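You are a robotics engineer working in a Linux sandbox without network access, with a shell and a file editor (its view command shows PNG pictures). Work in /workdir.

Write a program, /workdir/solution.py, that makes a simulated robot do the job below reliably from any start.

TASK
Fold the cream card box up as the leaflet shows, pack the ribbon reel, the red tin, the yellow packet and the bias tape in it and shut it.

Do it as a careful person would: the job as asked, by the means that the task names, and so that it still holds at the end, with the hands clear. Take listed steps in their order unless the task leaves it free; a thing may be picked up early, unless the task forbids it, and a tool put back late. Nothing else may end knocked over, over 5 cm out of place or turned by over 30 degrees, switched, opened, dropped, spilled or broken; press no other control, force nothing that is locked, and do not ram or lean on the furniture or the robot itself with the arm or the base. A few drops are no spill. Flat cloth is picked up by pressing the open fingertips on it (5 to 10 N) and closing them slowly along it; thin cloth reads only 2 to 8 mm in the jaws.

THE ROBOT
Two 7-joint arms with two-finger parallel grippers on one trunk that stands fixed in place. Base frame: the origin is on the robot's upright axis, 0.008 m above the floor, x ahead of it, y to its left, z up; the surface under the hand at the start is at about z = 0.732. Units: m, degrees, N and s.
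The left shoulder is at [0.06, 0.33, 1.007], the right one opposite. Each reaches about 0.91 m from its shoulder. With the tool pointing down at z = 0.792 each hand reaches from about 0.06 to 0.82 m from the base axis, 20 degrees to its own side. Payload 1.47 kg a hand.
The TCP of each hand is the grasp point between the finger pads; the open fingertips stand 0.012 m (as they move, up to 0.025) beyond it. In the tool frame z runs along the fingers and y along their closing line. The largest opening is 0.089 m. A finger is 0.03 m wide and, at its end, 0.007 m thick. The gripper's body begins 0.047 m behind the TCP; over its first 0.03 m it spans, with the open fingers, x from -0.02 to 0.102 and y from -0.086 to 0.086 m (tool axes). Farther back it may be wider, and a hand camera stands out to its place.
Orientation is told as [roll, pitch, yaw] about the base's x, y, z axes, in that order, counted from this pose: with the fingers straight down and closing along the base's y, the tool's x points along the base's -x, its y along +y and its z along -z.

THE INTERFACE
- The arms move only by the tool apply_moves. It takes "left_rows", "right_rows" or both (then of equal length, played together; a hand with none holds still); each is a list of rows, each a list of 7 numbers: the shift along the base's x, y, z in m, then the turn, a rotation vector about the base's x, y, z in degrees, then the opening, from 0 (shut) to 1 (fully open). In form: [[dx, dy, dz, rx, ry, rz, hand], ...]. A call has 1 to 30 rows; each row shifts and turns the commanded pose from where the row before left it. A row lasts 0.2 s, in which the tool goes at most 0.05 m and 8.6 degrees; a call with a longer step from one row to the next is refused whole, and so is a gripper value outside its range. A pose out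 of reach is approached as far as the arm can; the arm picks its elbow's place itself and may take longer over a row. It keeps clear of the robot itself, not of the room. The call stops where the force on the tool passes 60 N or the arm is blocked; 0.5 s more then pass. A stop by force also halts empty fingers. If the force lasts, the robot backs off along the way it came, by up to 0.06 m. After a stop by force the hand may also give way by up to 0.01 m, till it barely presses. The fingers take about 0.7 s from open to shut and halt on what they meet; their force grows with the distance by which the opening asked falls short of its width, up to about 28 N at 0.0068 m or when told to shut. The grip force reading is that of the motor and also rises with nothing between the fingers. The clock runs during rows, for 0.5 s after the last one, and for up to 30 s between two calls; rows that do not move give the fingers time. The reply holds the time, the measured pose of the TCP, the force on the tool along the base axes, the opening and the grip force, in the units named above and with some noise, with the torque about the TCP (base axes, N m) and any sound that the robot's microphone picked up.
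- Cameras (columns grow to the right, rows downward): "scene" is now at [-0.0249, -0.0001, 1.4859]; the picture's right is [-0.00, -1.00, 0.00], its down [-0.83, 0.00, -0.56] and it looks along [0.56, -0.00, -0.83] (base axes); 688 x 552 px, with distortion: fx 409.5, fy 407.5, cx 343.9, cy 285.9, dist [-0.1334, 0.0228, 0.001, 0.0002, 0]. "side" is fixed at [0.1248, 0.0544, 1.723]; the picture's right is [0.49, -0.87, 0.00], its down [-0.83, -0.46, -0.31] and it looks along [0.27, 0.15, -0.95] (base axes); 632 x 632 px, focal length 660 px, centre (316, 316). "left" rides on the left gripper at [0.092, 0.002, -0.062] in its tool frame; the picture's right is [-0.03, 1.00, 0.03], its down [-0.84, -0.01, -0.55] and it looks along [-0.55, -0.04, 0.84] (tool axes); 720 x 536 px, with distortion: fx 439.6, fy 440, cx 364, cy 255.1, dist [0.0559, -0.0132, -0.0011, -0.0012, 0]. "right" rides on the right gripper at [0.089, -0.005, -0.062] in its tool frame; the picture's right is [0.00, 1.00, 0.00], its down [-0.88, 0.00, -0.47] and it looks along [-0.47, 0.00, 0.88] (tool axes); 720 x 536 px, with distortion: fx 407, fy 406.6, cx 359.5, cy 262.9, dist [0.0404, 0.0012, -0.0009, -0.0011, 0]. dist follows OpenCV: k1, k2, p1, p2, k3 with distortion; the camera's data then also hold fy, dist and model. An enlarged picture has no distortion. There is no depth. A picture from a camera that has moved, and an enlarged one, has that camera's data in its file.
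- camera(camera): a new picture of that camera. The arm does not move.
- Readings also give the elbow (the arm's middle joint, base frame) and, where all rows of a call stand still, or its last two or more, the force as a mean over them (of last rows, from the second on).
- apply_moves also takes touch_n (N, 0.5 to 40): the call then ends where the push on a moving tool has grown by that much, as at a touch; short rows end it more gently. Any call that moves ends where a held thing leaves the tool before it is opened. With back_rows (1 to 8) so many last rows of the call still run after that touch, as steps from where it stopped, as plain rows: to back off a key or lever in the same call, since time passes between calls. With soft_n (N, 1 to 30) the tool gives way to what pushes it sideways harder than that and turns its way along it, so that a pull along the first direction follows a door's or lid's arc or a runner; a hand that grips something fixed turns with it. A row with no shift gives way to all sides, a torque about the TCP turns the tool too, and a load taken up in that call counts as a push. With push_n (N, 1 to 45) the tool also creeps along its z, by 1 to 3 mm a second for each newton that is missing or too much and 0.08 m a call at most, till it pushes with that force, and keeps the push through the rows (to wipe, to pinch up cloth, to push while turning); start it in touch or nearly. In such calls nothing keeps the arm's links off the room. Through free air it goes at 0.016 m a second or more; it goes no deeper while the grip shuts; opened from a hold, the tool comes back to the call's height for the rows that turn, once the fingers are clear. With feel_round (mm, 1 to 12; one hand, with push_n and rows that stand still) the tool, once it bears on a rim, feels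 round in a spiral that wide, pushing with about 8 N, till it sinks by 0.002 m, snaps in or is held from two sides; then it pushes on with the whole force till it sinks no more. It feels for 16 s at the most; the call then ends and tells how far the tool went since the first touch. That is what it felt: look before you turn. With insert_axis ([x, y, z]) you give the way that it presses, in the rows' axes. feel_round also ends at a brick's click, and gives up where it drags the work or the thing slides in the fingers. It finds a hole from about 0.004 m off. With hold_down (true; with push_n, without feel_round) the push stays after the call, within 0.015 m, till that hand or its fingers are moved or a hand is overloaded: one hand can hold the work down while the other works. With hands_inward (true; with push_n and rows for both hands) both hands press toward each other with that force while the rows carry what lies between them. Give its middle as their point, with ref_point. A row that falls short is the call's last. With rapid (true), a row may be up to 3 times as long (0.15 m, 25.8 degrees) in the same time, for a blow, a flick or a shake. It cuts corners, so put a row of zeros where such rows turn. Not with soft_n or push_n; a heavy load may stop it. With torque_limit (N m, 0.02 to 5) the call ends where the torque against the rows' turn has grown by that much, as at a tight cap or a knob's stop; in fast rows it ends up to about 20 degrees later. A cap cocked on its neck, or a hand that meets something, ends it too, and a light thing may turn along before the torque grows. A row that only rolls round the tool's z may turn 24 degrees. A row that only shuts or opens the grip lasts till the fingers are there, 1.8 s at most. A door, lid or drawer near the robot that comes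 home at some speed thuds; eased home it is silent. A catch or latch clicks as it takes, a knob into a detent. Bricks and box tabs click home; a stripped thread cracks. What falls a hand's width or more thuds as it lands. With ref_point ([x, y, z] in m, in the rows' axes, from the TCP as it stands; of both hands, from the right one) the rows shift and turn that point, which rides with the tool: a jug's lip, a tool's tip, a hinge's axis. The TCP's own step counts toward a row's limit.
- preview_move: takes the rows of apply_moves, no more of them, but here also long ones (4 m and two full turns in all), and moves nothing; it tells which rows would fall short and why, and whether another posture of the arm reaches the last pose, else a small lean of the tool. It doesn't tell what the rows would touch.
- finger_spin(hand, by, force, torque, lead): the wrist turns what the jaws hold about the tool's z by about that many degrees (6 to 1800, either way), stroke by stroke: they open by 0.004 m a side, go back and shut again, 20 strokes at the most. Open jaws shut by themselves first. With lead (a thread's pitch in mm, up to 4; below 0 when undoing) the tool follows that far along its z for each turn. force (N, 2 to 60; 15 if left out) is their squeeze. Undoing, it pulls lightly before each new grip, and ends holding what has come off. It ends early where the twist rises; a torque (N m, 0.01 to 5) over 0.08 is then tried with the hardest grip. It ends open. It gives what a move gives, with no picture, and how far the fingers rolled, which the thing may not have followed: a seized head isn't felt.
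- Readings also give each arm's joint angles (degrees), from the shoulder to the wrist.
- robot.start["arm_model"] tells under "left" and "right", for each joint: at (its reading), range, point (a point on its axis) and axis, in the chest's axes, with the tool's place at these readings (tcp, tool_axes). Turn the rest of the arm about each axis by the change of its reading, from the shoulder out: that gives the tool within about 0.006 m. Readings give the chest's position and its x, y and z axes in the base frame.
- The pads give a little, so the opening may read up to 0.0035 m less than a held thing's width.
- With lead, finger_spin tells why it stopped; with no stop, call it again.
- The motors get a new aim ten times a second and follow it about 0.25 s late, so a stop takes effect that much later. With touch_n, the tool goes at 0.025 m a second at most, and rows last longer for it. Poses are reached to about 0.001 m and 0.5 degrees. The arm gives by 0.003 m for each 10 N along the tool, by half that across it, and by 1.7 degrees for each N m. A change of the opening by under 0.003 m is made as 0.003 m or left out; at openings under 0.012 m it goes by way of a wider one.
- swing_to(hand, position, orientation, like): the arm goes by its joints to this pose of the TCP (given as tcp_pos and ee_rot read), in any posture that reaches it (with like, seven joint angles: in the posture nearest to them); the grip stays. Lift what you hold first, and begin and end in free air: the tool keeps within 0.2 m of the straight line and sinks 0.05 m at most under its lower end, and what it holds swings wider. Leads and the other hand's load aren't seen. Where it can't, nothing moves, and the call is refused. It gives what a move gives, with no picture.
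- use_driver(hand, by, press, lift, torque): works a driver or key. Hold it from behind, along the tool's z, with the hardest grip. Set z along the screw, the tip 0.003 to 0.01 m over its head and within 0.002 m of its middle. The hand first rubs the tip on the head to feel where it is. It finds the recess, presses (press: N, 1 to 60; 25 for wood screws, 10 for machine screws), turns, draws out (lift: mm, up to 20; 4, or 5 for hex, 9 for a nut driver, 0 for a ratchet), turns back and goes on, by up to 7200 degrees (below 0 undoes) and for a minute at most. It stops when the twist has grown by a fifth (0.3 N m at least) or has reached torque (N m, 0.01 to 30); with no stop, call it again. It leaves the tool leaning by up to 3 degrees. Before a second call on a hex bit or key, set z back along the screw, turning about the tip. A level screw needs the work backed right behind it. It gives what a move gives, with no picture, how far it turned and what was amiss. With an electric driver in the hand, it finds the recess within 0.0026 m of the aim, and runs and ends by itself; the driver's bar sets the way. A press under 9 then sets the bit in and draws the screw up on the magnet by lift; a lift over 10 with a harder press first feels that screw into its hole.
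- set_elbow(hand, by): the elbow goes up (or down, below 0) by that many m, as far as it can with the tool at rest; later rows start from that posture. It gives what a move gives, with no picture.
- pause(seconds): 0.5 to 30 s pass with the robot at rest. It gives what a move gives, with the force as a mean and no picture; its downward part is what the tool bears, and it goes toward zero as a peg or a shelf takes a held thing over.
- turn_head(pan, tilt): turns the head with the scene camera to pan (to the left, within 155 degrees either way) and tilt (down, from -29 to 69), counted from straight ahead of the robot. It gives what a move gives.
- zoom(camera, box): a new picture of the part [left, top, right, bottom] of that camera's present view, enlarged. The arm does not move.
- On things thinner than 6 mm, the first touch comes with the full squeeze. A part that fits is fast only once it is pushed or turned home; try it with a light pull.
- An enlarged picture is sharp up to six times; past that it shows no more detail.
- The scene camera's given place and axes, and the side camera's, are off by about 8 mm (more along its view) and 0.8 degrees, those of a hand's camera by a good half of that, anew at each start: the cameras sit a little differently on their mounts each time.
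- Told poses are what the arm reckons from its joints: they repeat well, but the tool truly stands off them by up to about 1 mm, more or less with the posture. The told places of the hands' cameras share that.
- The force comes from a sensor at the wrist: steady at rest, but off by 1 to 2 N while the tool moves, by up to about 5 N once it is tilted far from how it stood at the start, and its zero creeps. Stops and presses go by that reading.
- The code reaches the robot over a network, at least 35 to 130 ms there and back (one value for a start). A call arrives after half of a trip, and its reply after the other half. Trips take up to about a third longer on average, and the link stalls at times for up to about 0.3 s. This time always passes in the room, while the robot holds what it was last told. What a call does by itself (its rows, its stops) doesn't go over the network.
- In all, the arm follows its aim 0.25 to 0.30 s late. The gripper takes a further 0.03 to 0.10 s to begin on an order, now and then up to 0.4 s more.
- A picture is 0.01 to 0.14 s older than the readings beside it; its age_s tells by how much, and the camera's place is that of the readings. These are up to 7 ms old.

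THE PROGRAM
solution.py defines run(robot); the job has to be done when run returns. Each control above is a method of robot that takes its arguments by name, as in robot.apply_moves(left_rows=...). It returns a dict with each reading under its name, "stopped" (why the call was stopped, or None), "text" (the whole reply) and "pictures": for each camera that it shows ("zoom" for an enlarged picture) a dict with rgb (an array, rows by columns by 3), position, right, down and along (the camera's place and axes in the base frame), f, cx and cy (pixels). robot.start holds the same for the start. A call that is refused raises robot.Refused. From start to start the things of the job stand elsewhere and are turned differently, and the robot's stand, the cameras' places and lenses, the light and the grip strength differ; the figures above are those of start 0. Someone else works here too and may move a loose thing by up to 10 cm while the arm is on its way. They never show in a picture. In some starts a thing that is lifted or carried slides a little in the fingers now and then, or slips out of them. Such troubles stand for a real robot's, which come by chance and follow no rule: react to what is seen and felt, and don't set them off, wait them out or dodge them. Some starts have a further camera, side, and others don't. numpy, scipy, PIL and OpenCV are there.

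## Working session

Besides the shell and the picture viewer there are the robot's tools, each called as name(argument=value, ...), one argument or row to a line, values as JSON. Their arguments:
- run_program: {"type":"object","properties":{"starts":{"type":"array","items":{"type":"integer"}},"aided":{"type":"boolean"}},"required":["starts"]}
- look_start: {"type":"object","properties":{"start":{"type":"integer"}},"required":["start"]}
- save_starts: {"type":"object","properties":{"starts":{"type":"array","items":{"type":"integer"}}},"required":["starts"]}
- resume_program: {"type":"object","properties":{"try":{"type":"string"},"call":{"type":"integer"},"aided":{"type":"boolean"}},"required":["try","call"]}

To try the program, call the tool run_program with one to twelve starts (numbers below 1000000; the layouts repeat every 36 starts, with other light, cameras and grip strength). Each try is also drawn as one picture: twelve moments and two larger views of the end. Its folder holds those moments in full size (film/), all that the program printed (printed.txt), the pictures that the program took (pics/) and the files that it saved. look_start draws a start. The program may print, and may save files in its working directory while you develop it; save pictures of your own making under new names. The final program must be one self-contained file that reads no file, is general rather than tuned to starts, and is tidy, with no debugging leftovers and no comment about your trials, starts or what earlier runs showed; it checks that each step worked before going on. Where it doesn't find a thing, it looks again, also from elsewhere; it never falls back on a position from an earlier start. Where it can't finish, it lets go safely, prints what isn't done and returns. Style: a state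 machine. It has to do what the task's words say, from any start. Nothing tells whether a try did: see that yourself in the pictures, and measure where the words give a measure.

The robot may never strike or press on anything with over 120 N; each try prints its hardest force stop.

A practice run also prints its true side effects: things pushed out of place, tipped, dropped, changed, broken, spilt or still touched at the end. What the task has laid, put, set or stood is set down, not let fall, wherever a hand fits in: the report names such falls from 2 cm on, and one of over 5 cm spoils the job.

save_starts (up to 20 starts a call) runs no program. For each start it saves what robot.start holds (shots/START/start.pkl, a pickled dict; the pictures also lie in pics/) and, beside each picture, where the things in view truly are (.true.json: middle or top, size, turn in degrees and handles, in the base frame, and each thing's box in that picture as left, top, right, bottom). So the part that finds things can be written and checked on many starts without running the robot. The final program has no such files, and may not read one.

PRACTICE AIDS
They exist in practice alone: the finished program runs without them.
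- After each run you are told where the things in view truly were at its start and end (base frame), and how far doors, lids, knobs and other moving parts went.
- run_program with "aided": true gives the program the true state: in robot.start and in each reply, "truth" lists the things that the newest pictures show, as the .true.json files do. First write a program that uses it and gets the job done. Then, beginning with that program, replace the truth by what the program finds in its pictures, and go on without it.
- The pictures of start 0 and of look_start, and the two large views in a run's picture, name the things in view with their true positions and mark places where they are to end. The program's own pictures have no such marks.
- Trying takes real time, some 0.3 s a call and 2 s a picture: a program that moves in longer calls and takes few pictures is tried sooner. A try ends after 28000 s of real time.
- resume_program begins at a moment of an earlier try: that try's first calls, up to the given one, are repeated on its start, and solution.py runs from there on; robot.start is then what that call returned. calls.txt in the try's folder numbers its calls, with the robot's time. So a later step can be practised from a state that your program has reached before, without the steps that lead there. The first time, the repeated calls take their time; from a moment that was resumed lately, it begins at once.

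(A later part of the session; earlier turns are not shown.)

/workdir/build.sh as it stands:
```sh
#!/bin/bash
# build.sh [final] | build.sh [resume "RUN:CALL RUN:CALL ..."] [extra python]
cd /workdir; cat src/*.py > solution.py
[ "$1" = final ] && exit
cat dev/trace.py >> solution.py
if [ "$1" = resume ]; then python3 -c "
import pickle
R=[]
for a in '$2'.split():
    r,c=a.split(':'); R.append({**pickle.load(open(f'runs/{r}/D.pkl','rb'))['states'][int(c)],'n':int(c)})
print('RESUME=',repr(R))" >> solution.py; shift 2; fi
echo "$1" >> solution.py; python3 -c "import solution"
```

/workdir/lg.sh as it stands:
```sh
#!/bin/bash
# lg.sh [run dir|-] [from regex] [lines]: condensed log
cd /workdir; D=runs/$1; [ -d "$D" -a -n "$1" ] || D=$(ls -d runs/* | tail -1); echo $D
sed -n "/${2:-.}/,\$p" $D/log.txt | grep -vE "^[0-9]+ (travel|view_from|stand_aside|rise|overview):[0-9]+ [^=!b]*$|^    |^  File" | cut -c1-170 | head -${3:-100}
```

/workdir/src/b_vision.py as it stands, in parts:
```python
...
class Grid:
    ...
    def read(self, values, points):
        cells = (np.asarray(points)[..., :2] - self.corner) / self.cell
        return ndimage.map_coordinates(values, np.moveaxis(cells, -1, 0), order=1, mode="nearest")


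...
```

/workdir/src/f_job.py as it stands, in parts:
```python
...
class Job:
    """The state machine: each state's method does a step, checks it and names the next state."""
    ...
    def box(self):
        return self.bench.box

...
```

```bash
cd /workdir && ./lg.sh 180_start1165 "== place_tray" 200 | grep -v "take\|home_in\|carry\|release\|# items" | head -110; grep -n "Setback" runs/180_start1165/log.txt
```

```text
runs/180_start1165
== place_tray call 172 t 367.8
  # choose_place 540,-50,749,5
  # sight_box 544.9,107.8,749.0,-1.9 n170 share 0.71 doubt 0.9 err(0.0,1.2,-0.1)
205 draw_tray:1553  r(-0.3,-78.5,34.6) w9.5 F(0.1,-0.1,0.3)
206 draw_tray:1557  r(9.6,-236.5,34.6) w9.5 F(-0.1,-0.1,0.4) box(0.4,-157.9,6.9,0.0)
207 draw_tray:1559  r(-0.1,-78.9,34.6) w40.0 F(-0.2,-0.1,0.2) T=85 box(0.0,0.0,0.0,0.0)
  # sight_box 539.8,-51.0,749.0,4.9 n154 share 0.65 doubt 0.9 err(0.2,1.0,0.1)
== wings call 209 t 432.6
210 travel:700  l(-1.2,310.3,177.5) w88.7 F(-0.4,-0.8,-0.3) box(0.2,1.0,0.1,0.0)
  # sight_box 539.8,-50.1,749.0,4.9 n145 share 0.57 doubt 1.1 err(0.2,0.1,0.1)
212 travel:700  r(-0.3,167.9,108.6) w0.0 F(-0.4,0.2,1.5) box(0.2,0.1,0.1,0.0)
214 hold:1158  r(-0.8,167.6,9.8) w0.0 F(-2.1,-1.2,20.4) box(1.3,1.0,0.1,0.0)
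215 bear:619  r(-0.9,167.5,9.8) w0.0 F(-0.8,-0.5,34.4)
  # sight_box 540.2,-49.0,749.0,4.9 n147 share 0.57 doubt 1.1 err(0.8,-0.0,0.1)
218 travel:700  l(88.6,213.2,117.3) w88.7 F(-0.2,-0.9,-0.8) box(0.8,-0.0,0.1,0.0)
220 pry:1209  l(84.7,213.6,2.4) w88.7 F(2.0,-1.0,3.1)
221 bear:619  r(-0.8,166.5,9.8) w0.0 F(-5.7,0.9,36.3)
222 pry:1213  l(80.4,214.4,2.1) w89.3 F(12.1,1.0,2.7) box(2.8,-0.2,1.1,0.0)
223 pry:1213  l(80.1,214.9,1.8) w89.3 F(13.5,1.5,3.7)
224 pry:1216  l(64.1,215.2,33.5) w89.3 F(12.3,2.4,6.5) Wr=44 box(3.8,-0.3,2.1,0.0)
225 pry:1218  l(88.0,213.5,18.4) w88.7 F(-0.2,-0.6,-0.2) Wr=18 box(6.8,-0.5,2.1,0.0)
226 fold_up:1245  l(35.9,214.8,38.4) w88.7 F(2.8,-0.6,-0.4) Wr=93 box(7.9,0.4,2.1,0.0)
227 fold_up:1253  l(8.4,213.3,21.4) w88.7 F(2.7,-1.1,2.6) Wr=153
228 fold_up:1256 pause l(6.8,213.7,19.9) w88.7 F(2.5,-1.2,2.3) r(0.1,166.1,9.7) w0.0 F(-4.4,0.2,35.8) Wr=158
229 fold_up:1257  l(54.7,213.2,34.6) w88.7 F(-0.3,-0.9,-0.2) Wr=93
230 bear:619  r(0.1,166.1,9.7) w0.0 F(-1.1,0.6,35.7)
  # sight_box 547.4,-48.7,749.0,7.1 n157 share 0.59 doubt 1.2 err(0.7,0.7,-0.1)
  # measure_fold 93
233 travel:700  l(-90.2,214.2,118.2) w88.7 F(-0.1,-0.7,-0.4) box(0.7,0.7,-0.1,0.0)
235 pry:1209  l(-85.4,213.6,0.5) w88.7 F(0.1,-0.8,-0.3)
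236 bear:619  r(-1.8,166.6,9.8) w0.0 F(4.7,-0.9,37.4) box(-0.3,0.8,-0.1,0.0)
237 bear:619  r(-2.5,166.8,9.8) w0.0 F(5.0,-0.9,37.4) box(-1.3,0.9,-0.1,0.0)
238 pry:1213  l(-81.6,215.1,1.2) w89.3 F(-11.2,0.8,1.4) box(-1.4,-0.1,-1.1,0.0)
239 pry:1213  l(-80.2,215.4,1.6) w89.3 F(-12.5,1.6,0.8) box(-2.4,0.0,-1.1,0.0)
240 pry:1216  l(-58.1,214.5,35.8) w88.7 F(-0.3,-0.7,-0.3) box(-6.4,0.5,-2.1,0.0)
241 pry:1218  l(-89.9,214.0,18.0) w88.7 F(-0.1,-0.9,-0.4)
242 pry:1209  l(-85.8,214.9,1.4) w88.7 F(-0.1,-1.0,-0.3)
243 bear:619  r(-4.3,166.9,9.9) w0.0 F(5.2,-1.0,37.7) box(-7.3,0.6,-2.1,0.0)
244 pry:1213  l(-81.3,215.0,1.6) w89.3 F(-12.0,1.0,0.2) box(-8.3,0.8,-2.1,0.0)
245 pry:1213  l(-78.7,215.7,2.3) w89.3 F(-13.4,2.6,-0.4) box(-8.6,-1.2,-3.1,0.0)
246 pry:1216  l(-55.7,215.3,37.0) w88.7 F(-0.4,-0.8,-0.6) box(-12.4,0.3,-4.1,0.0)
247 pry:1218  l(-90.0,213.9,17.4) w88.7 F(-0.1,-0.7,-0.4)
248 pry:1209  l(-85.9,215.0,1.0) w88.7 F(-0.2,-1.0,-0.3) I=94
249 bear:619  r(-5.9,166.8,9.7) w0.0 F(5.0,-1.0,37.8) box(-14.4,0.5,-4.1,0.0)
250 bear:619  r(-7.8,167.4,10.0) w0.0 F(5.1,-1.0,37.5) box(-16.4,0.8,-4.1,0.0)
251 pry:1213  l(-79.9,215.6,1.7) w89.3 F(-12.8,1.8,0.4) box(-17.4,0.9,-6.1,0.0)
252 pry:1213  l(-77.6,216.2,2.0) w89.3 F(-13.8,2.7,-0.7) box(-18.5,0.0,-6.1,0.0)
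253 pry:1216  l(-55.1,216.0,36.6) w88.7 F(-0.0,-0.9,-0.2) box(-22.5,0.5,-7.1,0.0)
254 pry:1218  l(-89.7,214.8,17.4) w88.7 F(-0.2,-1.0,-0.4)
Setback in folding up the lid's wings: the pad slips off the card's edge.
255 let_go:1138  l(-90.4,235.0,248.3) w88.7 F(-0.2,-0.8,-0.6) box(-23.5,0.6,-8.1,0.0)
256 unload:1174  r(-1.6,167.0,10.3) w0.0 F(-0.9,0.5,4.1) box(-17.4,0.9,-8.1,0.0)
257 let_go:1138  r(-1.7,146.3,238.9) w0.0 F(-0.1,0.4,1.3)
260 head_view:871 camera
261 head_view:874 zoom
  # sight_box 531.2,-50.1,749.0,-0.6 n353 share 0.88 doubt 2.6 err(-1.2,0.1,-0.4)
== wings call 261 t 533.1
262 travel:700  l(-0.1,309.9,178.4) w88.7 F(-0.1,-1.0,-0.4) box(-1.2,0.1,-0.4,0.0)
  # sight_box 529.6,-50.3,749.0,-0.9 n152 share 0.59 doubt 1.2 err(0.3,0.3,-0.1)
264 travel:700  r(-0.0,168.2,108.6) w0.0 F(-0.2,0.6,1.5) box(0.3,0.3,-0.1,0.0)
266 hold:1158  r(-0.9,168.3,9.9) w0.0 F(-1.0,-1.2,18.0) box(1.3,1.3,-0.1,0.0)
267 bear:619  r(-1.0,168.3,9.8) w0.0 F(-0.3,-3.0,36.1)
268 bear:619  r(-1.0,168.1,9.8) w0.0 F(-0.1,-0.1,35.3)
  # sight_box 530.9,-49.1,749.0,-1.0 n152 share 0.59 doubt 1.2 err(0.1,0.1,-0.0)
271 travel:700  l(-89.8,213.2,117.1) w88.7 F(0.0,-0.7,-0.1) box(0.1,0.1,-0.0,0.0)
273 pry:1209  l(-84.7,214.5,1.3) w88.7 F(-0.1,-0.8,-0.4)
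274 bear:619  r(-3.5,167.3,10.0) w0.0 F(4.7,-1.3,37.8) box(-0.9,1.1,-0.0,0.0)
275 bear:619  r(-4.5,167.8,10.0) w0.0 F(4.8,-1.3,37.9) box(-1.9,1.1,-0.0,0.0)
276 pry:1213  l(-80.6,215.1,1.5) w89.3 F(-13.0,2.1,1.9) box(-1.9,0.1,-1.0,0.0)
277 pry:1213  l(-80.2,215.3,1.5) w89.3 F(-13.0,1.4,1.3) box(-2.9,0.1,-1.0,0.0)
278 pry:1216  l(-57.2,215.1,37.1) w88.7 F(0.0,-0.8,-0.5) box(-7.9,1.0,-2.0,0.0)
279 pry:1218  l(-89.0,213.6,17.8) w88.7 F(0.0,-0.9,-0.3)
280 pry:1209  l(-84.4,215.5,2.0) w88.7 F(-0.2,-0.5,-0.5)
281 bear:619  r(-7.0,168.2,10.0) w0.0 F(5.6,-1.0,37.3) box(-8.9,2.0,-2.0,0.0)
282 bear:619  r(-7.2,168.2,10.0) w0.0 F(7.0,-0.5,36.5) box(-9.9,2.0,-2.0,0.0)
283 pry:1213  l(-80.1,216.2,1.7) w89.3 F(-14.3,3.2,-0.3) Wl=2 box(-9.9,-0.0,-3.0,0.0)
284 pry:1213  l(-78.1,216.6,2.3) w89.3 F(-14.2,3.5,-0.3) box(-9.9,-1.0,-4.0,0.0)
285 pry:1216  l(-55.2,215.9,37.9) w88.7 F(0.1,-1.0,-0.4) Wl=6 box(-14.9,1.9,-4.0,0.0)
286 pry:1218  l(-88.9,214.4,17.9) w88.7 F(0.0,-0.8,-0.5)
287 pry:1209  l(-84.7,215.6,1.6) w88.7 F(0.1,-0.8,-0.3)
288 bear:619  r(-12.9,169.7,10.0) w0.0 F(4.8,-1.5,38.0) box(-17.9,1.8,-4.0,0.0)
289 pry:1213  l(-78.9,216.3,2.2) w89.3 F(-13.7,3.2,0.4) Wl=7 box(-17.9,0.8,-6.0,0.0)
290 pry:1213  l(-76.0,216.7,3.3) w89.3 F(-14.4,3.3,0.6) box(-17.9,-0.2,-7.0,0.0)
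291 pry:1216  l(-56.7,215.8,36.9) w88.7 F(-4.2,-1.4,-1.1) Wl=57 box(-21.9,0.8,-8.0,0.0)
292 pry:1218  l(-88.8,214.5,18.1) w88.7 F(-0.5,-0.8,-0.3) Wl=26 box(-24.9,2.7,-8.0,0.0)
293 fold_up:1245  l(-36.6,214.4,36.3) w88.7 F(-3.6,-0.8,-1.2) Wl=91
294 fold_up:1253  l(-8.7,214.0,22.7) w88.7 F(-1.9,-2.0,4.0) Wl=147
295 fold_up:1256 pause l(-8.6,214.1,22.6) w88.7 F(-1.6,-2.0,3.6) r(-13.9,170.3,9.7) w0.0 F(3.9,-0.8,38.0)
296 fold_up:1257  l(-54.6,214.8,35.2) w88.7 F(-0.3,-0.8,-0.1) Wl=88 box(-25.9,2.7,-8.0,0.0)
297 bear:619  r(-13.9,170.3,9.6) w0.0 F(1.3,0.8,34.7)
  # sight_box 505.2,-46.4,749.0,-9.0 n147 share 0.57 doubt 1.3 err(-0.2,0.4,0.0)
301 travel:700  l(0.2,309.9,177.9) w88.7 F(-0.0,-1.0,-0.6) box(-0.2,0.4,0.0,0.0)
  # sight_box 505.1,-46.4,749.0,-9.0 n149 share 0.60 doubt 1.3 err(-0.2,0.4,0.0)
  # measure_fold 87
303 unload:1174  r(0.7,165.9,10.3) w0.0 F(-0.5,0.2,2.4) box(11.3,-1.8,0.0,0.0)
== flap call 303 t 616.0
  # sight_box 515.8,-50.5,749.0,-9.4 n155 share 0.61 doubt 1.3 err(0.1,0.5,0.4)
306 travel:700  r(0.2,145.9,108.4) w0.0 F(-0.1,0.5,1.4) box(0.1,0.5,0.4,0.0)
308 hold:1158  r(-1.0,146.1,9.2) w0.0 F(-0.1,-0.5,18.9) box(1.1,0.7,0.4,0.0)
309 bear:619  r(-1.1,146.1,9.1) w0.0 F(-1.0,-2.7,34.8)
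310 bear:619  r(-1.1,146.1,9.2) w0.0 F(0.1,-0.0,36.1)
  # sight_box 516.4,-50.3,749.0,-9.4 n152 share 0.60 doubt 1.3 err(0.6,0.4,0.4)
315 pry:1209  l(-0.0,291.6,2.4) w88.7 F(-0.4,2.1,4.7)
316 bear:619  r(-1.7,147.3,8.7) w0.0 F(0.8,-4.0,35.8) box(0.2,2.3,0.4,0.0)
317 pry:1213  l(-0.1,287.5,2.0) w89.3 F(0.0,13.4,3.5) box(0.6,0.4,0.4,0.0)
318 pry:1213  l(-0.2,286.8,2.1) w89.3 F(0.0,14.5,3.9) box(0.7,-0.6,0.4,0.0)
319 pry:1216  l(-0.5,270.2,35.0) w89.3 F(-0.6,10.6,7.0) Fl=48 box(0.9,-1.6,0.4,0.0)
320 pry:1218  l(-0.4,293.5,17.1) w88.7 F(-0.0,-1.0,-0.4) Fl=20 box(0.4,1.3,0.4,0.0)
321 fold_up:1245  l(0.0,242.2,36.7) w88.7 F(-0.6,2.3,0.2) Fl=94
306:Setback in folding up the lid's wings: the pad slips off the card's edge.
```

```bash
cd /workdir && sed -n 1,125p src/d_plan.py
```

```text
# ---------------------------------------------------------------- planning the table

# Zones are lists of rectangles in the box frame: half width in u, least and greatest v.
# reaches: a hand, a point that it works at, its facing there, its greatest distance from the shoulder.
# supports: a point, and how far inside the free table top it has to lie.
# brink: a point that is pried at, on the table or beyond it, but not at its very edge.
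Stage = namedtuple("Stage", "card work reaches supports brink")
TRAY_STAGE = Stage(
    card=[(143, -142, 158), (100, -212, 0), (130, 0, 335)],
    work=[(165, -160, 160), (100, -205, 0), (35, -228, 0)],
    reaches=[(RIGHT, (86, -48), -90, 690), (RIGHT, (0, -30), -90, 640), (RIGHT, (-86, -48), -90, 690),
             (LEFT, (130, 40), 90, 690), (LEFT, (0, 45), 90, 640), (LEFT, (-100, 16), 90, 690)],
    supports=[((0, -60), 85), ((0, 60), 85), ((0, -138), 50), ((0, 200), 20),
              ((165, -160), 15), ((165, 0), 15), ((165, 160), 15), ((130, 280), 15), ((65, 335), 10)],
    brink=(-143, 16))
LID_STAGE = Stage(
    card=[(95, -110, 135), (130, 135, 335)],
    work=[(190, 110, 280), (35, 0, 355)],
    reaches=[(RIGHT, (0, 168), -90, 650), (LEFT, (90, 214), 90, 690), (LEFT, (-90, 214), 90, 690),
             (LEFT, (0, 380), 0, 690), (LEFT, (0, 0), 0, 690)],
    supports=[((0, -60), 85), ((0, 60), 85), ((0, 168), 60), ((0, 280), 30),
              ((100, -90), 20), ((155, 140), 15), ((155, 280), 15), ((65, 355), 10)],
    brink=(-130, 214))
MIN_REACH, UPRIGHT_REACH = 270, 670
HAND_RADIUS = 120


def outside(zone, place, points):
    """How far points lie outside a zone; place is x, y, z and yaw, each a number or an array."""
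    x, y, _, yaw = place
    dx, dy = points[..., 0] - x, points[..., 1] - y
    u, v = dx * cos(yaw) + dy * sin(yaw), dy * cos(yaw) - dx * sin(yaw)
    return np.min([np.hypot(np.maximum(abs(u) - half, 0), v - np.clip(v, low, high))
                   for half, low, high in zone], axis=0)


def clearance(stage, box, place, points):
    """How clear points stay of sliding the box to a place and of working on it there."""
    way = [[a + share * (b - a) for a, b in zip(box, place)] for share in np.linspace(0, 1, 6)]
    return np.min([outside(stage.work, place, points)]
                  + [outside(stage.card, step, points) for step in way], axis=0)


def choose_place(stage, box, room, items):
    """Where the box should lie for a stage: in reach, on the table, with little to clear away."""
    grid = np.mgrid[330:700:10, -150:300:10, -45:46:5].reshape(3, -1)
    x, y, yaw = np.c_[(box.x, box.y, box.yaw), grid]

    def spot(u, v):
        return np.stack([x + u * cos(yaw) - v * sin(yaw), y + u * sin(yaw) + v * cos(yaw), 0 * x], -1)

    fault = sum(np.maximum(margin - WORKSPACE.read(room, spot(*point)), 0)
                for point, margin in stage.supports)
    fault += np.maximum(20 - abs(WORKSPACE.read(room, spot(*stage.brink))), 0)
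    for hand, point, facing, reach in stage.reaches:
        distance = span(spot(*point) - SHOULDER[hand])
        fault += abs(distance - np.clip(distance, MIN_REACH, reach))
        fault += 5 * np.maximum(abs(wrist_twist(hand, spot(*point), yaw + facing)) - MAX_TWIST, 0)
    slide = np.hypot(x - box.x, y - box.y) + 2 * abs(yaw - box.yaw)
    cost = 10 * fault + 0.3 * slide + 40 * (slide > 0) + abs(yaw - 5)
    for item in items:
        cost += 40 * (clearance(stage, box, (x, y, box.z, yaw), item.centre) < item.length / 2 + 8)
    best = cost.argmin()
    return Frame(x[best], y[best], box.z, yaw[best])


def choose_parking(item, others, room, clear, from_obstacles):
    """A free spot on the table for an item.

    clear tells each cell's distance from the box's way, from_obstacles that from what the hand could meet.
    """
    cells = WORKSPACE.points(item.centre[2])
    distance = span(cells - SHOULDER[RIGHT])
    fault = np.maximum(item.length / 2 + 25 - clear, 0) + 3 * np.maximum(60 - room, 0)
    fault += abs(distance - np.clip(distance, MIN_REACH, UPRIGHT_REACH - 20))
    fault += np.maximum(HAND_RADIUS - from_obstacles, 0)
    for other in others:
        fault += np.maximum((item.length + other.length) / 2 + 35 - span(cells - other.centre), 0)
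    cost = 20 * fault + span(cells - item.centre)
    return cells[np.unravel_index(cost.argmin(), cost.shape)]


class Grasp(namedtuple("Grasp", "facing pitch width opening height", defaults=(4,))):
    def at(self, centre):
        """The right hand's pose, with its fingers round an item that stands there."""
        tip = Tip(Frame(*centre, self.facing), 0, self.width, self.pitch * heading(0))
        return tip.at((0, 0, self.height + 15 * abs(sin(self.pitch))))._replace(opening=self.opening)


def choose_grasp(item, others, room, from_obstacles, walls, shunned, former):
    """How to take an item so that the fingers and the hand's body have space.

    walls gives the distance from the box, which the fingers' wide upper links
    have to clear too.  shunned lists facings that did not work.  A former
    grasp is kept, unless another is much better.
    """
    if item.name in ROUND:
        options = [(facing, item.width) for facing in range(0, 360, 15)]
    else:
        options = [(item.yaw + quarter, item.length if quarter % 180 else item.width)
                   for quarter in range(0, 360, 90)]
    excess = max(0, span(item.centre - SHOULDER[RIGHT]) - UPRIGHT_REACH)
    ranked = []
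    for facing, width in options:
        twist = wrist_twist(RIGHT, item.centre, facing)
        pitch = -min(35, excess / 3.5 / cos(twist)) if abs(twist) < 60 and excess > 15 else 0
        short = max(0, excess - 15 + 3.5 * pitch * cos(twist))
        change = min(20, abs(wrap(facing - former.facing))) if former else 0
        hand = Frame(*item.centre, facing)
        body = WORKSPACE.read(from_obstacles, hand.point([(105, 0, 0), (0, 80, 0), (0, -80, 0)])).min()
        for gap in (12, 8, 5):
            opening = min(OPEN, width + 2 * gap)
            fingers, links = (hand.point([(x, side * (opening / 2 + y), 0) for x in (-15, 0, 15)
                                          for y in depths for side in (1, -1)])
                              for depths in ((0, 13), (0, 10, 20, 30)))
            space = min([walls(links).min()] + [other.distance(fingers).min() for other in others])
            cost = (30 * max(0, 5 - space) + 30 * max(0, 5 - walls(fingers).min()) + 10 * max(0, -25 - body)
                    + 10 * short + 10 * max(0, abs(twist) - MAX_TWIST) + 5 * change
                    + 200 * sum(abs(wrap(facing - tried)) < 20 for tried in shunned)
                    + 2 * max(0, -25 - WORKSPACE.read(room, hand.point([(110, 0, 0)]))[0])
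                    + 3 * (width - opening) + 100 * (width > item.width) + 0.1 * abs(twist + 90))
            ranked.append((cost, Grasp(facing, pitch, width, opening)))
    return min(ranked)[1]
```

```bash
cd /workdir && cat > dev/weak.py <<'E'
_fu=Job.fold_up; _seen=set()
def _weak(self,name,along,length,overfold=None):
    if overfold and name not in _seen:
        _seen.add(name)
        overfold={('side',1):(134,3),('side',-1):None,('wing',1):(138,4),('wing',-1):None}[name] if self.box.x%2<1 else {('side',-1):(134,3),('side',1):None,('wing',-1):(138,4),('wing',1):None}[name]
    return _fu(self,name,along,length,overfold)
Job.fold_up=_weak
E
grep -n "^FAR\|^NEAR\|FAR, NEAR" src/a_model.py; ./build.sh "$(cat dev/weak.py)"
```

```text
91:FAR, NEAR = 1, -1
117:    for su in (FAR, NEAR):
```

run_program(
  starts=[1165,1161,1164,1156],
  aided=true,
)

```text
start 1165: the program ran to its end; ended at 1103 s after 556 calls; force stops 0; side effects: none; picture: runs/181_start1165/film.png
truly, at the start (base frame, m): cream card box middle [0.578, 0.169, 0.751], turned 0.0 degrees; ribbon reel middle [0.514, -0.053, 0.759], turned 133.0 degrees; cream card box inside top [0.578, 0.171, 0.752], turned 0.0 degrees; red tin middle [0.542, -0.157, 0.758], turned -121.0 degrees; yellow packet middle [0.651, -0.151, 0.757], turned 148.0 degrees; bias tape middle [0.764, -0.071, 0.758], turned -150.0 degrees; cream card box left side middle [0.465, 0.168, 0.751], turned to -0.0 degrees (shut 90.0, open 0.0); cream card box left back ear middle [0.464, 0.276, 0.751], turned to 0.0 degrees (shut 90.0, open 0.0); cream card box left front ear middle [0.465, 0.061, 0.751], turned to -0.0 degrees (shut 90.0, open 0.0); cream card box back wall middle [0.577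, 0.277, 0.751], turned to 0.0 degrees (shut 90.0, open 0.0); cream card box left lid wing middle [0.474, 0.383, 0.751], turned to 0.0 degrees (shut 90.0, open 0.0); cream card box front wall middle [0.578, 0.061, 0.751], turned to -0.0 degrees (shut 90.0, open 0.0); cream card box lid middle [0.577, 0.38, 0.751], turned to 0.0 degrees (shut 90.0, open 0.0); cream card box wall top middle [0.578, 0.031, 0.751], turned to -0.0 degrees (shut 90.0, open 0.0); cream card box inner wall middle [0.579, 0.001, 0.751], turned to 0.0 degrees (shut 90.0, open 0.0); cream card box right side middle [0.691, 0.169, 0.751], turned to -0.0 degrees (shut 90.0, open 0.0)
truly, at the end (base frame, m): cream card box middle [0.547, -0.052, 0.751], turned 5.0 degrees; ribbon reel middle [0.576, -0.019, 0.762], turned 120.0 degrees; cream card box inside top [0.546, -0.051, 0.752], turned 5.0 degrees; red tin middle [0.508, -0.019, 0.761], turned -131.0 degrees; yellow packet middle [0.585, -0.081, 0.76], turned 95.0 degrees; bias tape middle [0.508, -0.081, 0.761], turned -85.0 degrees
truly, parts that move: cream card box left side turns from 90 (shut) to 0 (open) degrees: -0 at the start, -0.1 to 150.1 on the way, 89.9 at the end; cream card box left back ear turns from 90 (shut) to 0 (open) degrees: 0 at the start, -41.7 to 172 on the way, 89.4 at the end; cream card box left front ear turns from 90 (shut) to 0 (open) degrees: -0 at the start, -41.8 to 172 on the way, 89.6 at the end; cream card box back wall turns from 90 (shut) to 0 (open) degrees: 0 at the start, -0.2 to 90.5 on the way, 87.2 at the end; cream card box left lid wing turns from 90 (shut) to 0 (open) degrees: 0 at the start, -1.2 to 157 on the way, 93.5 at the end; cream card box front wall turns from 90 (shut) to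 0 (open) degrees: -0 at the start, -0 to 90.6 on the way, 89.5 at the end; cream card box lid turns from 90 (shut) to 0 (open) degrees: 0 at the start, 0 to 93.4 on the way, 93.4 at the end; cream card box wall top turns from 90 (shut) to 0 (open) degrees: -0 at the start, -0 to 89.6 on the way, 87.7 at the end

start 1161: the program ran to its end; ended at 849 s after 411 calls; force stops 0; side effects: none; picture: runs/181_start1161/film.png
truly, at the start (base frame, m): cream card box middle [0.403, 0.151, 0.738], turned 9.0 degrees; ribbon reel middle [0.43, -0.174, 0.747], turned -75.0 degrees; cream card box inside top [0.403, 0.153, 0.74], turned 9.0 degrees; red tin middle [0.583, -0.06, 0.747], turned -113.0 degrees; yellow packet middle [0.489, -0.13, 0.746], turned -64.0 degrees; bias tape middle [0.669, -0.028, 0.746], turned 67.0 degrees; cream card box back wall middle [0.387, 0.258, 0.738], turned to -0.0 degrees (shut 90.0, open 0.0); cream card box right side middle [0.515, 0.168, 0.738], turned to -0.0 degrees (shut 90.0, open 0.0); cream card box right back ear middle [0.499, 0.275, 0.738], turned to 0.0 degrees (shut 90.0, open 0.0); cream card box left side middle [0.291, 0.134, 0.738], turned to -0.0 degrees (shut 90.0, open 0.0); cream card box left back ear middle [0.275, 0.241, 0.738], turned to 0.0 degrees (shut 90.0, open 0.0); cream card box front wall middle [0.419, 0.044, 0.738], turned to -0.0 degrees (shut 90.0, open 0.0); cream card box lid middle [0.371, 0.36, 0.738], turned to 0.0 degrees (shut 90.0, open 0.0); cream card box right front ear middle [0.531, 0.062, 0.738], turned to -0.0 degrees (shut 90.0, open 0.0); cream card box wall top middle [0.424, 0.015, 0.738], turned to -0.0 degrees (shut 90.0, open 0.0); cream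 card box right lid wing middle [0.472, 0.379, 0.738], turned to 0.0 degrees (shut 90.0, open 0.0)
truly, at the end (base frame, m): cream card box middle [0.43, 0.04, 0.738], turned 5.0 degrees; ribbon reel middle [0.458, 0.075, 0.75], turned -144.0 degrees; cream card box inside top [0.43, 0.042, 0.74], turned 5.0 degrees; red tin middle [0.392, 0.074, 0.75], turned -138.0 degrees; yellow packet middle [0.47, 0.013, 0.749], turned -85.0 degrees; bias tape middle [0.394, 0.013, 0.749], turned 95.0 degrees; cream card box left back ear middle [0.367, 0.113, 0.764], turned to 89.5 degrees (shut 90.0, open 0.0)
truly, parts that move: cream card box back wall turns from 90 (shut) to 0 (open) degrees: -0 at the start, -0.1 to 90.5 on the way, 87 at the end; cream card box right side turns from 90 (shut) to 0 (open) degrees: -0 at the start, -0 to 156.1 on the way, 91.1 at the end; cream card box right back ear turns from 90 (shut) to 0 (open) degrees: 0 at the start, -62.7 to 172 on the way, 89.5 at the end; cream card box left side turns from 90 (shut) to 0 (open) degrees: -0 at the start, -0 to 152.8 on the way, 91.4 at the end; cream card box left back ear turns from 90 (shut) to 0 (open) degrees: 0 at the start, -51.8 to 172 on the way, 89.5 at the end; cream card box front wall turns from 90 (shut) to 0 (open) degrees: -0 at the start, -0 to 90.7 on the way, 89.5 at the end; cream card box lid turns from 90 (shut) to 0 (open) degrees: 0 at the start, 0 to 93 on the way, 93 at the end; cream card box right front ear turns from 90 (shut) to 0 (open) degrees: -0 at the start, -62.8 to 172 on the way, 89.6 at the end

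start 1164: the program ran to its end; ended at 497 s after 278 calls; force stops 0; side effects: none; picture: runs/181_start1164/film.png
truly, at the start (base frame, m): cream card box middle [0.416, 0.115, 0.733], turned -1.0 degrees; ribbon reel middle [0.551, -0.164, 0.741], turned -68.0 degrees; cream card box inside top [0.416, 0.117, 0.734], turned -1.0 degrees; red tin middle [0.431, -0.237, 0.74], turned -45.0 degrees; yellow packet middle [0.578, -0.232, 0.74], turned -11.0 degrees; bias tape middle [0.377, -0.128, 0.74], turned 127.0 degrees; cream card box right side middle [0.529, 0.113, 0.733], turned to -0.0 degrees (shut 90.0, open 0.0); cream card box front wall middle [0.414, 0.007, 0.733], turned to -0.0 degrees (shut 90.0, open 0.0); cream card box right front ear middle [0.527, 0.006, 0.733], turned to -0.0 degrees (shut 90.0, open 0.0); cream card box wall top middle [0.413, -0.023, 0.733], turned to -0.0 degrees (shut 90.0, open 0.0); leaflet middle [0.707, 0.089, 0.864], turned -92.0 degrees; cream card box inner wall middle [0.413, -0.052, 0.733], turned to -0.0 degrees (shut 90.0, open 0.0); cream card box back wall middle [0.418, 0.224, 0.733], turned to -0.0 degrees (shut 90.0, open 0.0); cream card box left side middle [0.303, 0.118, 0.733], turned to -0.0 degrees (shut 90.0, open 0.0); cream card box right back ear middle [0.531, 0.221, 0.733], turned to 0.0 degrees (shut 90.0, open 0.0); cream card box left front ear middle [0.301, 0.01, 0.733], turned to -0.0 degrees (shut 90.0, open 0.0)
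truly, at the end (base frame, m): cream card box middle [0.422, 0.122, 0.733], turned 0.0 degrees; ribbon reel middle [0.551, -0.164, 0.741], turned -68.0 degrees; cream card box inside top [0.422, 0.123, 0.734], turned 0.0 degrees; red tin middle [0.431, -0.237, 0.74], turned -45.0 degrees; yellow packet middle [0.578, -0.232, 0.74], turned -11.0 degrees; bias tape middle [0.364, -0.17, 0.74], turned 118.0 degrees; cream card box right front ear middle [0.523, 0.019, 0.76], turned to -34.0 degrees (shut 90.0, open 0.0); cream card box right side middle [0.507, 0.122, 0.759], turned to 92.6 degrees (shut 90.0, open 0.0); cream card box right back ear middle [0.523, 0.224, 0.76], turned to -34.0 degrees (shut 90.0, open 0.0); cream card box back wall middle [0.422, 0.23, 0.733], turned to -0.0 degrees (shut 90.0, open 0.0); cream card box front wall middle [0.422, 0.013, 0.733], turned to 0.0 degrees (shut 90.0, open 0.0); cream card box left back ear middle [0.317, 0.229, 0.752], turned to 0.0 degrees (shut 90.0, open 0.0); cream card box lid middle [0.422, 0.333, 0.733], turned to 0.0 degrees (shut 90.0, open 0.0); cream card box wall top middle [0.422, -0.016, 0.733], turned to -0.0 degrees (shut 90.0, open 0.0); cream card box left front ear middle [0.317, 0.014, 0.752], turned to 0.0 degrees (shut 90.0, open 0.0); cream card box left side middle [0.317, 0.122, 0.752], turned to 45.8 degrees (shut 90.0, open 0.0)
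truly, parts that move: cream card box right side turns from 90 (shut) to 0 (open) degrees: -0 at the start, -0 to 156.7 on the way, 92.6 at the end; cream card box front wall turns from 90 (shut) to 0 (open) degrees: -0 at the start, -0 to -0 on the way, 0 at the end; cream card box right front ear turns from 90 (shut) to 0 (open) degrees: -0 at the start, -64.6 to -0 on the way, -34 at the end; cream card box wall top turns from 90 (shut) to 0 (open) degrees: -0 at the start, -0 to -0 on the way, -0 at the end; cream card box inner wall turns from 90 (shut) to 0 (open) degrees: -0 at the start, -0 to -0 on the way, -0 at the end; cream card box back wall turns from 90 (shut) to 0 (open) degrees: -0 at the start, -0 to -0 on the way, -0 at the end; cream card box left side turns from 90 (shut) to 0 (open) degrees: -0 at the start, -0 to 93.5 on the way, 45.8 at the end; cream card box right back ear turns from 90 (shut) to 0 (open) degrees: 0 at the start, -64.6 to 0 on the way, -34 at the end

start 1156: the program ran to its end; ended at 894 s after 467 calls; force stops 0; side effects: none; picture: runs/181_start1156/film.png
truly, at the start (base frame, m): cream card box middle [0.502, -0.019, 0.733], turned 2.0 degrees; ribbon reel middle [0.605, -0.275, 0.741], turned -10.0 degrees; cream card box inside top [0.502, -0.017, 0.734], turned 2.0 degrees; red tin middle [0.314, -0.262, 0.741], turned 177.0 degrees; yellow packet middle [0.453, -0.263, 0.739], turned -9.0 degrees; bias tape middle [0.384, -0.227, 0.74], turned -83.0 degrees; cream card box back wall middle [0.499, 0.089, 0.733], turned to -0.0 degrees (shut 90.0, open 0.0); cream card box left side middle [0.389, -0.022, 0.733], turned to -0.0 degrees (shut 90.0, open 0.0); cream card box left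 back ear middle [0.386, 0.085, 0.733], turned to 0.0 degrees (shut 90.0, open 0.0); cream card box front wall middle [0.505, -0.127, 0.733], turned to -0.0 degrees (shut 90.0, open 0.0); cream card box right side middle [0.615, -0.016, 0.733], turned to -0.0 degrees (shut 90.0, open 0.0); cream card box right back ear middle [0.612, 0.092, 0.733], turned to 0.0 degrees (shut 90.0, open 0.0); cream card box left front ear middle [0.392, -0.13, 0.733], turned to -0.0 degrees (shut 90.0, open 0.0); cream card box lid middle [0.496, 0.192, 0.733], turned to 0.0 degrees (shut 90.0, open 0.0); cream card box wall top middle [0.506, -0.157, 0.733], turned to -0.0 degrees (shut 90.0, open 0.0); cream card box left lid wing middle [0.393, 0.193, 0.733], turned to 0.0 degrees (shut 90.0, open 0.0)
truly, at the end (base frame, m): cream card box middle [0.489, -0.02, 0.733], turned 6.0 degrees; ribbon reel middle [0.605, -0.275, 0.741], turned -10.0 degrees; cream card box inside top [0.489, -0.018, 0.734], turned 6.0 degrees; red tin middle [0.314, -0.262, 0.741], turned 177.0 degrees; yellow packet middle [0.445, -0.3, 0.739], turned -86.0 degrees; bias tape middle [0.4, -0.385, 0.74], turned -99.0 degrees; cream card box right side middle [0.594, -0.009, 0.752], turned to 46.5 degrees (shut 90.0, open 0.0); cream card box right back ear middle [0.583, 0.098, 0.752], turned to -0.0 degrees (shut 90.0, open 0.0); leaflet middle [0.761, 0.079, 0.864], turned -95.0 degrees; cream card box front wall middle [0.5, -0.128, 0.733], turned to 0.4 degrees (shut 90.0, open 0.0); cream card box right front ear middle [0.604, -0.116, 0.752], turned to -0.0 degrees (shut 90.0, open 0.0); cream card box wall top middle [0.503, -0.157, 0.733], turned to 0.1 degrees (shut 90.0, open 0.0); cream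 card box inner wall middle [0.506, -0.187, 0.733], turned to 0.0 degrees (shut 90.0, open 0.0); cream card box left front ear middle [0.387, -0.138, 0.733], turned to 0.0 degrees (shut 90.0, open 0.0); cream card box back wall middle [0.479, 0.088, 0.733], turned to -0.0 degrees (shut 90.0, open 0.0); cream card box left side middle [0.377, -0.031, 0.733], turned to 0.0 degrees (shut 90.0, open 0.0)
truly, parts that move: cream card box back wall turns from 90 (shut) to 0 (open) degrees: -0 at the start, -0 to -0 on the way, -0 at the end; cream card box left side turns from 90 (shut) to 0 (open) degrees: -0 at the start, -0 to 0.1 on the way, 0 at the end; cream card box left back ear turns from 90 (shut) to 0 (open) degrees: 0 at the start, 0 to 1.7 on the way, 0.6 at the end; cream card box front wall turns from 90 (shut) to 0 (open) degrees: -0 at the start, -0 to 0.8 on the way, 0.4 at the end; cream card box right side turns from 90 (shut) to 0 (open) degrees: -0 at the start, -0 to 94 on the way, 46.5 at the end; cream card box right back ear turns from 90 (shut) to 0 (open) degrees: 0 at the start, 0 to 0 on the way, -0 at the end; cream card box left front ear turns from 90 (shut) to 0 (open) degrees: -0 at the start, -0 to -0 on the way, 0 at the end; cream card box lid turns from 90 (shut) to 0 (open) degrees: 0 at the start, 0 to 0 on the way, -0 at the end
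```

```bash
cd /workdir; for s in 1165 1161 1164 1156; do echo $s; grep -E "Setback|measure_fold|Not done|box is" runs/181_start$s/log.txt | sed 's/Setback in folding up//' | tr '\n' ';' | cut -c1-700; echo; done; ./lg.sh 181_start1164 "measure_fold 9" 60 | cut -c1-140
```

```text
1165
Setback in laying the blank within reach: the move was stopped: stopped in row 3 (right hand): the held thing left the tool; the commanded pose is now the measured one.;Setback in laying the blank within reach: the move was stopped: stopped in row 2 (right hand): the held thing left the tool; the commanded pose is now the measured one.;  # measure_fold 45; the sides: the side sprang back.;  # measure_fold 91;  # measure_fold 79; the sides: the side sprang back.;  # measure_fold 88;  # measure_fold 90;  # measure_fold 89;  # measure_fold 91;  # measure_fold 95;  # measure_fold 82; the lid's wings: the wing sprang back.;  # measure_fold 95;  # measure_fold 79; the lid's wings: the wing sprang 

1161
  # measure_fold 47; the sides: the side sprang back.;  # measure_fold 92;  # measure_fold 79; the sides: the side sprang back.;  # measure_fold 90;  # measure_fold 91;  # measure_fold 90;  # measure_fold 94;  # measure_fold 97;  # measure_fold 43; the lid's wings: the wing sprang back.;  # measure_fold 93;  # measure_fold 83; the lid's wings: the wing sprang back.;  # measure_fold 93;The box is folded, packed and shut.;

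1164
  # measure_fold 79; the sides: the side sprang back.;  # measure_fold 93;  # measure_fold 0; the sides: the side sprang back.; the sides: the box is not where it was.; the sides: the box is not where it was.; the sides: the box is not where it was.; the sides: the box moved before it was held.; the sides: the box is not where it was.; the sides: the box is not where it was.; the sides: the box is not where it was.; the sides: the pad slips off the card's edge.; the sides: the box is not where it was.;Not done: folding up the sides; folding in the back ears; folding in the front ears; folding up the front wall; rolling the inner wall into its slots; bringing the lid within reach; folding up 

1156
  # measure_fold 0; the sides: the side sprang back.; the sides: the pad slips off the card's edge.; the sides: the pad slips off the card's edge.; the sides: the pad slips off the card's edge.; the sides: the pad slips off the card's edge.; the sides: the pad slips off the card's edge.; the sides: the pad slips off the card's edge.; the sides: the pad slips off the card's edge.; the sides: the pad slips off the card's edge.; the sides: the pad slips off the card's edge.; the sides: the pad slips off the card's edge.;Not done: folding up the sides; folding in the back ears; folding in the front ears; folding up the front wall; rolling the inner wall into its slots; bringing the lid within re

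runs/181_start1164
  # measure_fold 93
87 pry:1209  l(-98.5,15.8,2.2) w88.8 F(-2.9,-0.6,4.4)
88 bear:619  r(-1.1,-30.7,9.9) w0.0 F(5.3,-1.7,37.2)
89 bear:619  r(-1.0,-30.9,9.8) w0.0 F(7.9,0.3,37.3)
90 pry:1213  l(-95.1,15.6,2.0) w89.2 F(-13.7,-0.2,1.3)
91 pry:1213  l(-95.0,15.6,1.9) w89.2 F(-15.5,-0.3,1.1)
92 pry:1216  l(-76.2,16.0,41.6) w89.2 F(-11.0,-0.6,6.6) Sl=49 box(-0.9,0.1,-0.8,0.0)
93 pry:1218  l(-101.7,15.7,21.0) w88.8 F(0.1,-0.3,0.0) Sl=20
94 fold_up:1245  l(-40.9,15.3,44.5) w88.8 F(-3.6,-1.6,-2.0) Sl=94
95 fold_up:1260  l(-94.9,16.1,38.0) w88.8 F(-0.3,-0.0,-0.1) Sl=46
  # sight_box 416.4,116.3,731.1,-0.3 n89 share 0.34 doubt 0.8 err(-0.4,0.7,-0.7)
  # measure_fold 0
Setback in folding up the sides: the side sprang back.
98 let_go:1138  l(-0.6,150.7,248.8) w88.8 F(0.0,-0.4,0.0)
99 unload:1174  r(0.4,-29.2,10.3) w0.0 F(-1.8,-0.7,4.7) box(0.6,0.7,0.3,0.0)
100 let_go:1138  r(0.8,-49.6,238.3) w0.0 F(-0.2,0.5,0.3)
103 head_view:871 camera
104 head_view:874 zoom
  # sight_box 439.6,118.1,731.1,4.6 n178 share 0.52 doubt 1.6 err(-22.6,0.8,-4.6)
== sides call 104 t 200.5
105 travel:700  r(0.9,-199.6,129.8) w0.0 F(-0.6,-0.1,0.0) box(-22.6,0.8,-4.6,0.0)
  # sight_box 420.7,117.2,731.1,0.5 n114 share 0.44 doubt 1.6 err(-3.7,-0.2,-0.5)
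108 travel:700  r(0.5,-30.1,108.9) w0.0 F(-0.3,0.4,0.5) box(-3.7,-0.2,-0.5,0.0)
110 hold:1158  r(-0.0,-30.5,9.9) w0.0 F(-2.3,-3.9,19.3)
111 bear:619  r(-0.3,-30.4,10.0) w0.0 F(0.8,-2.1,34.3)
112 bear:619  r(-0.3,-30.4,10.1) w0.0 F(-0.0,-1.1,36.0)
  # sight_box 412.7,117.9,731.1,-1.4 n84 share 0.33 doubt 1.1 err(4.3,-0.7,1.4)
Setback in folding up the sides: the box is not where it was.
115 let_go:1138  l(-0.7,150.0,248.4) w88.8 F(-0.2,-0.3,-0.3)
116 unload:1174  r(0.7,-29.4,10.2) w0.0 F(-1.5,-0.7,4.0) box(-2.7,0.8,-0.5,0.0)
117 let_go:1138  r(0.7,-50.1,238.2) w0.0 F(-0.4,0.5,0.1)
120 head_view:871 camera
121 head_view:874 zoom
  # sight_box 440.6,119.0,731.1,4.7 n180 share 0.53 doubt 1.6 err(-22.6,0.9,-4.7)
== sides call 121 t 227.8
122 travel:700  r(0.4,-199.6,130.1) w0.0 F(-0.4,0.0,-0.2) box(-22.6,0.9,-4.7,0.0)
  # sight_box 425.5,117.6,731.1,1.7 n102 share 0.39 doubt 1.3 err(-7.5,0.6,-1.7)
126 travel:700  r(0.2,-29.8,109.0) w0.0 F(-0.4,0.6,0.2) box(-7.5,0.6,-1.7,0.0)
128 hold:1158  r(-0.5,-30.6,9.8) w0.0 F(-2.3,-3.7,19.1)
129 bear:619  r(-0.5,-30.6,9.9) w0.0 F(-0.0,-2.1,34.6)
  # sight_box 413.5,118.5,731.1,-1.4 n81 share 0.32 doubt 1.1 err(4.5,-0.4,1.4)
Setback in folding up the sides: the box is not where it was.
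132 let_go:1138  l(-0.7,148.8,248.2) w88.8 F(-0.1,-0.6,-0.2)
133 unload:1174  r(0.0,-30.6,10.4) w0.0 F(-1.8,-0.2,4.1)
134 let_go:1138  r(0.7,-49.7,238.4) w0.0 F(-0.5,0.4,0.2)
137 head_view:871 camera
138 head_view:874 zoom
  # sight_box 440.7,119.3,731.1,4.7 n178 share 0.53 doubt 1.7 err(-22.7,0.5,-4.7)
== sides call 138 t 256.6
139 travel:700  r(-0.0,-199.9,130.2) w0.0 F(-0.4,0.1,0.1) box(-22.7,0.5,-4.7,0.0)
  # sight_box 426.3,117.5,731.1,1.9 n96 share 0.37 doubt 1.2 err(-8.3,0.7,-1.9)
142 travel:700  r(0.3,-29.8,109.1) w0.0 F(-0.4,0.1,0.5) box(-8.3,0.7,-1.9,0.0)
144 hold:1158  r(-0.5,-30.0,9.8) w0.0 F(-2.2,-2.3,18.1)
145 bear:619  r(-0.4,-30.1,9.8) w0.0 F(0.5,-2.7,35.8)
146 bear:619  r(-0.3,-30.2,9.8) w0.0 F(-0.1,-1.0,35.5)
  # sight_box 413.5,118.7,731.1,-1.4 n82 share 0.33 doubt 1.1 err(4.5,-0.6,1.4)
Setback in folding up the sides: the box is not where it was.
149 let_go:1138  l(0.1,150.0,248.7) w88.8 F(-0.2,-0.5,-0.1)
150 unload:1174  r(0.0,-29.8,10.3) w0.0 F(-1.6,-0.0,3.7) box(-7.3,1.7,-1.9,0.0)
151 let_go:1138  r(0.1,-49.2,238.2) w0.0 F(-0.1,0.6,0.0)
```

```bash
cd /workdir && cat > dev/margins.py <<'E'
import glob,re,numpy as np
A=dict(sq=[],up=[],fw=[],mf=[])
for f in sorted(glob.glob('runs/*/log.txt')):
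    r=int(f[5:8])
    if r<100: continue
    L=open(f).read().split('\n'); st=''
    F=lambda l:np.array([float(x) for x in re.search(r'F\(([^)]*)\)',l).group(1).split(',')])
    for i,l in enumerate(L):
        if l.startswith('=='): st=l.split()[1]
        if ' fold_up:' in l and ' pry:' in L[i-1] and 'F(' in l:
            v=F(l); A['up'].append((abs(v[1] if st=='flap' else v[0]),st,f[5:-8]))
        if ' pry:' in l and i+1<len(L) and ' pry:' in L[i+1] and l.split()[1]==L[i+1].split()[1] and 'F(' in L[i+1]:
            A['sq'].append((round(np.hypot(*F(L[i+1])[:2]),1),st,f[5:-8]))
        if ' front_wall:' in l and ' front_wall:' in L[i+1]:
            A['fw'].append((round(np.linalg.norm(F(l)-F(L[i+1])),1),st,f[5:-8]))
for k,v in A.items():
    if v: v.sort(); print(k,len(v),'median',v[len(v)//2][0],[(float(a),b,c) for a,b,c in v[:8]])
E
python3 dev/margins.py; grep -n "SPRUNG\|folds\[" src/*.py | cut -c1-140
```

```text
sq 402 median 14.8 [(0.5, 'sides', '181_start1164'), (0.7, 'sides', '181_start1164'), (0.9, 'sides', '181_start1164'), (4.1, 'sides', '181_start1156'), (4.4, 'sides', '181_start1156'), (4.5, 'sides', '181_start1156'), (4.5, 'sides', '181_start1156'), (4.6, 'sides', '181_start1156')]
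up 283 median 3.7 [(2.0, 'flap', '181_start1165'), (2.3, 'flap', '113_start229'), (2.3, 'flap', '180_start1165'), (2.5, 'wings', '104_start202'), (2.6, 'sides', '113_start227'), (2.6, 'sides', '181_start1156'), (2.7, 'flap', '113_start224'), (2.7, 'sides', '103_start202')]
fw 55 median 2.8 [(1.4, 'front_wall', '181_start1165'), (1.6, 'front_wall', '113_start230'), (2.0, 'front_wall', '108_start217'), (2.1, 'front_wall', '103_start202'), (2.1, 'front_wall', '108_start216'), (2.1, 'front_wall', '122_start1036'), (2.1, 'front_wall', '135_start1036'), (2.1, 'front_wall', '158_start1109')]
src/e_eyes.py:126:        self.folds[name] = 89
src/e_eyes.py:128:        self.folds[name] = measure_fold(view, self.box, self.folds, name)
src/e_eyes.py:129:        if self.folds[name] < least:
src/e_eyes.py:137:        if self.folds["back"] < 33:
src/f_job.py:310:            self.bench.folds["inner"] = 20
src/f_job.py:323:        if self.bench.folds["inner"] < 45:
src/f_job.py:422:        self.bench.folds["flap"] = 45
src/f_job.py:452:        self.bench.folds["back"] = 20
src/f_job.py:728:        self.bench.folds["lid"] = 43
```

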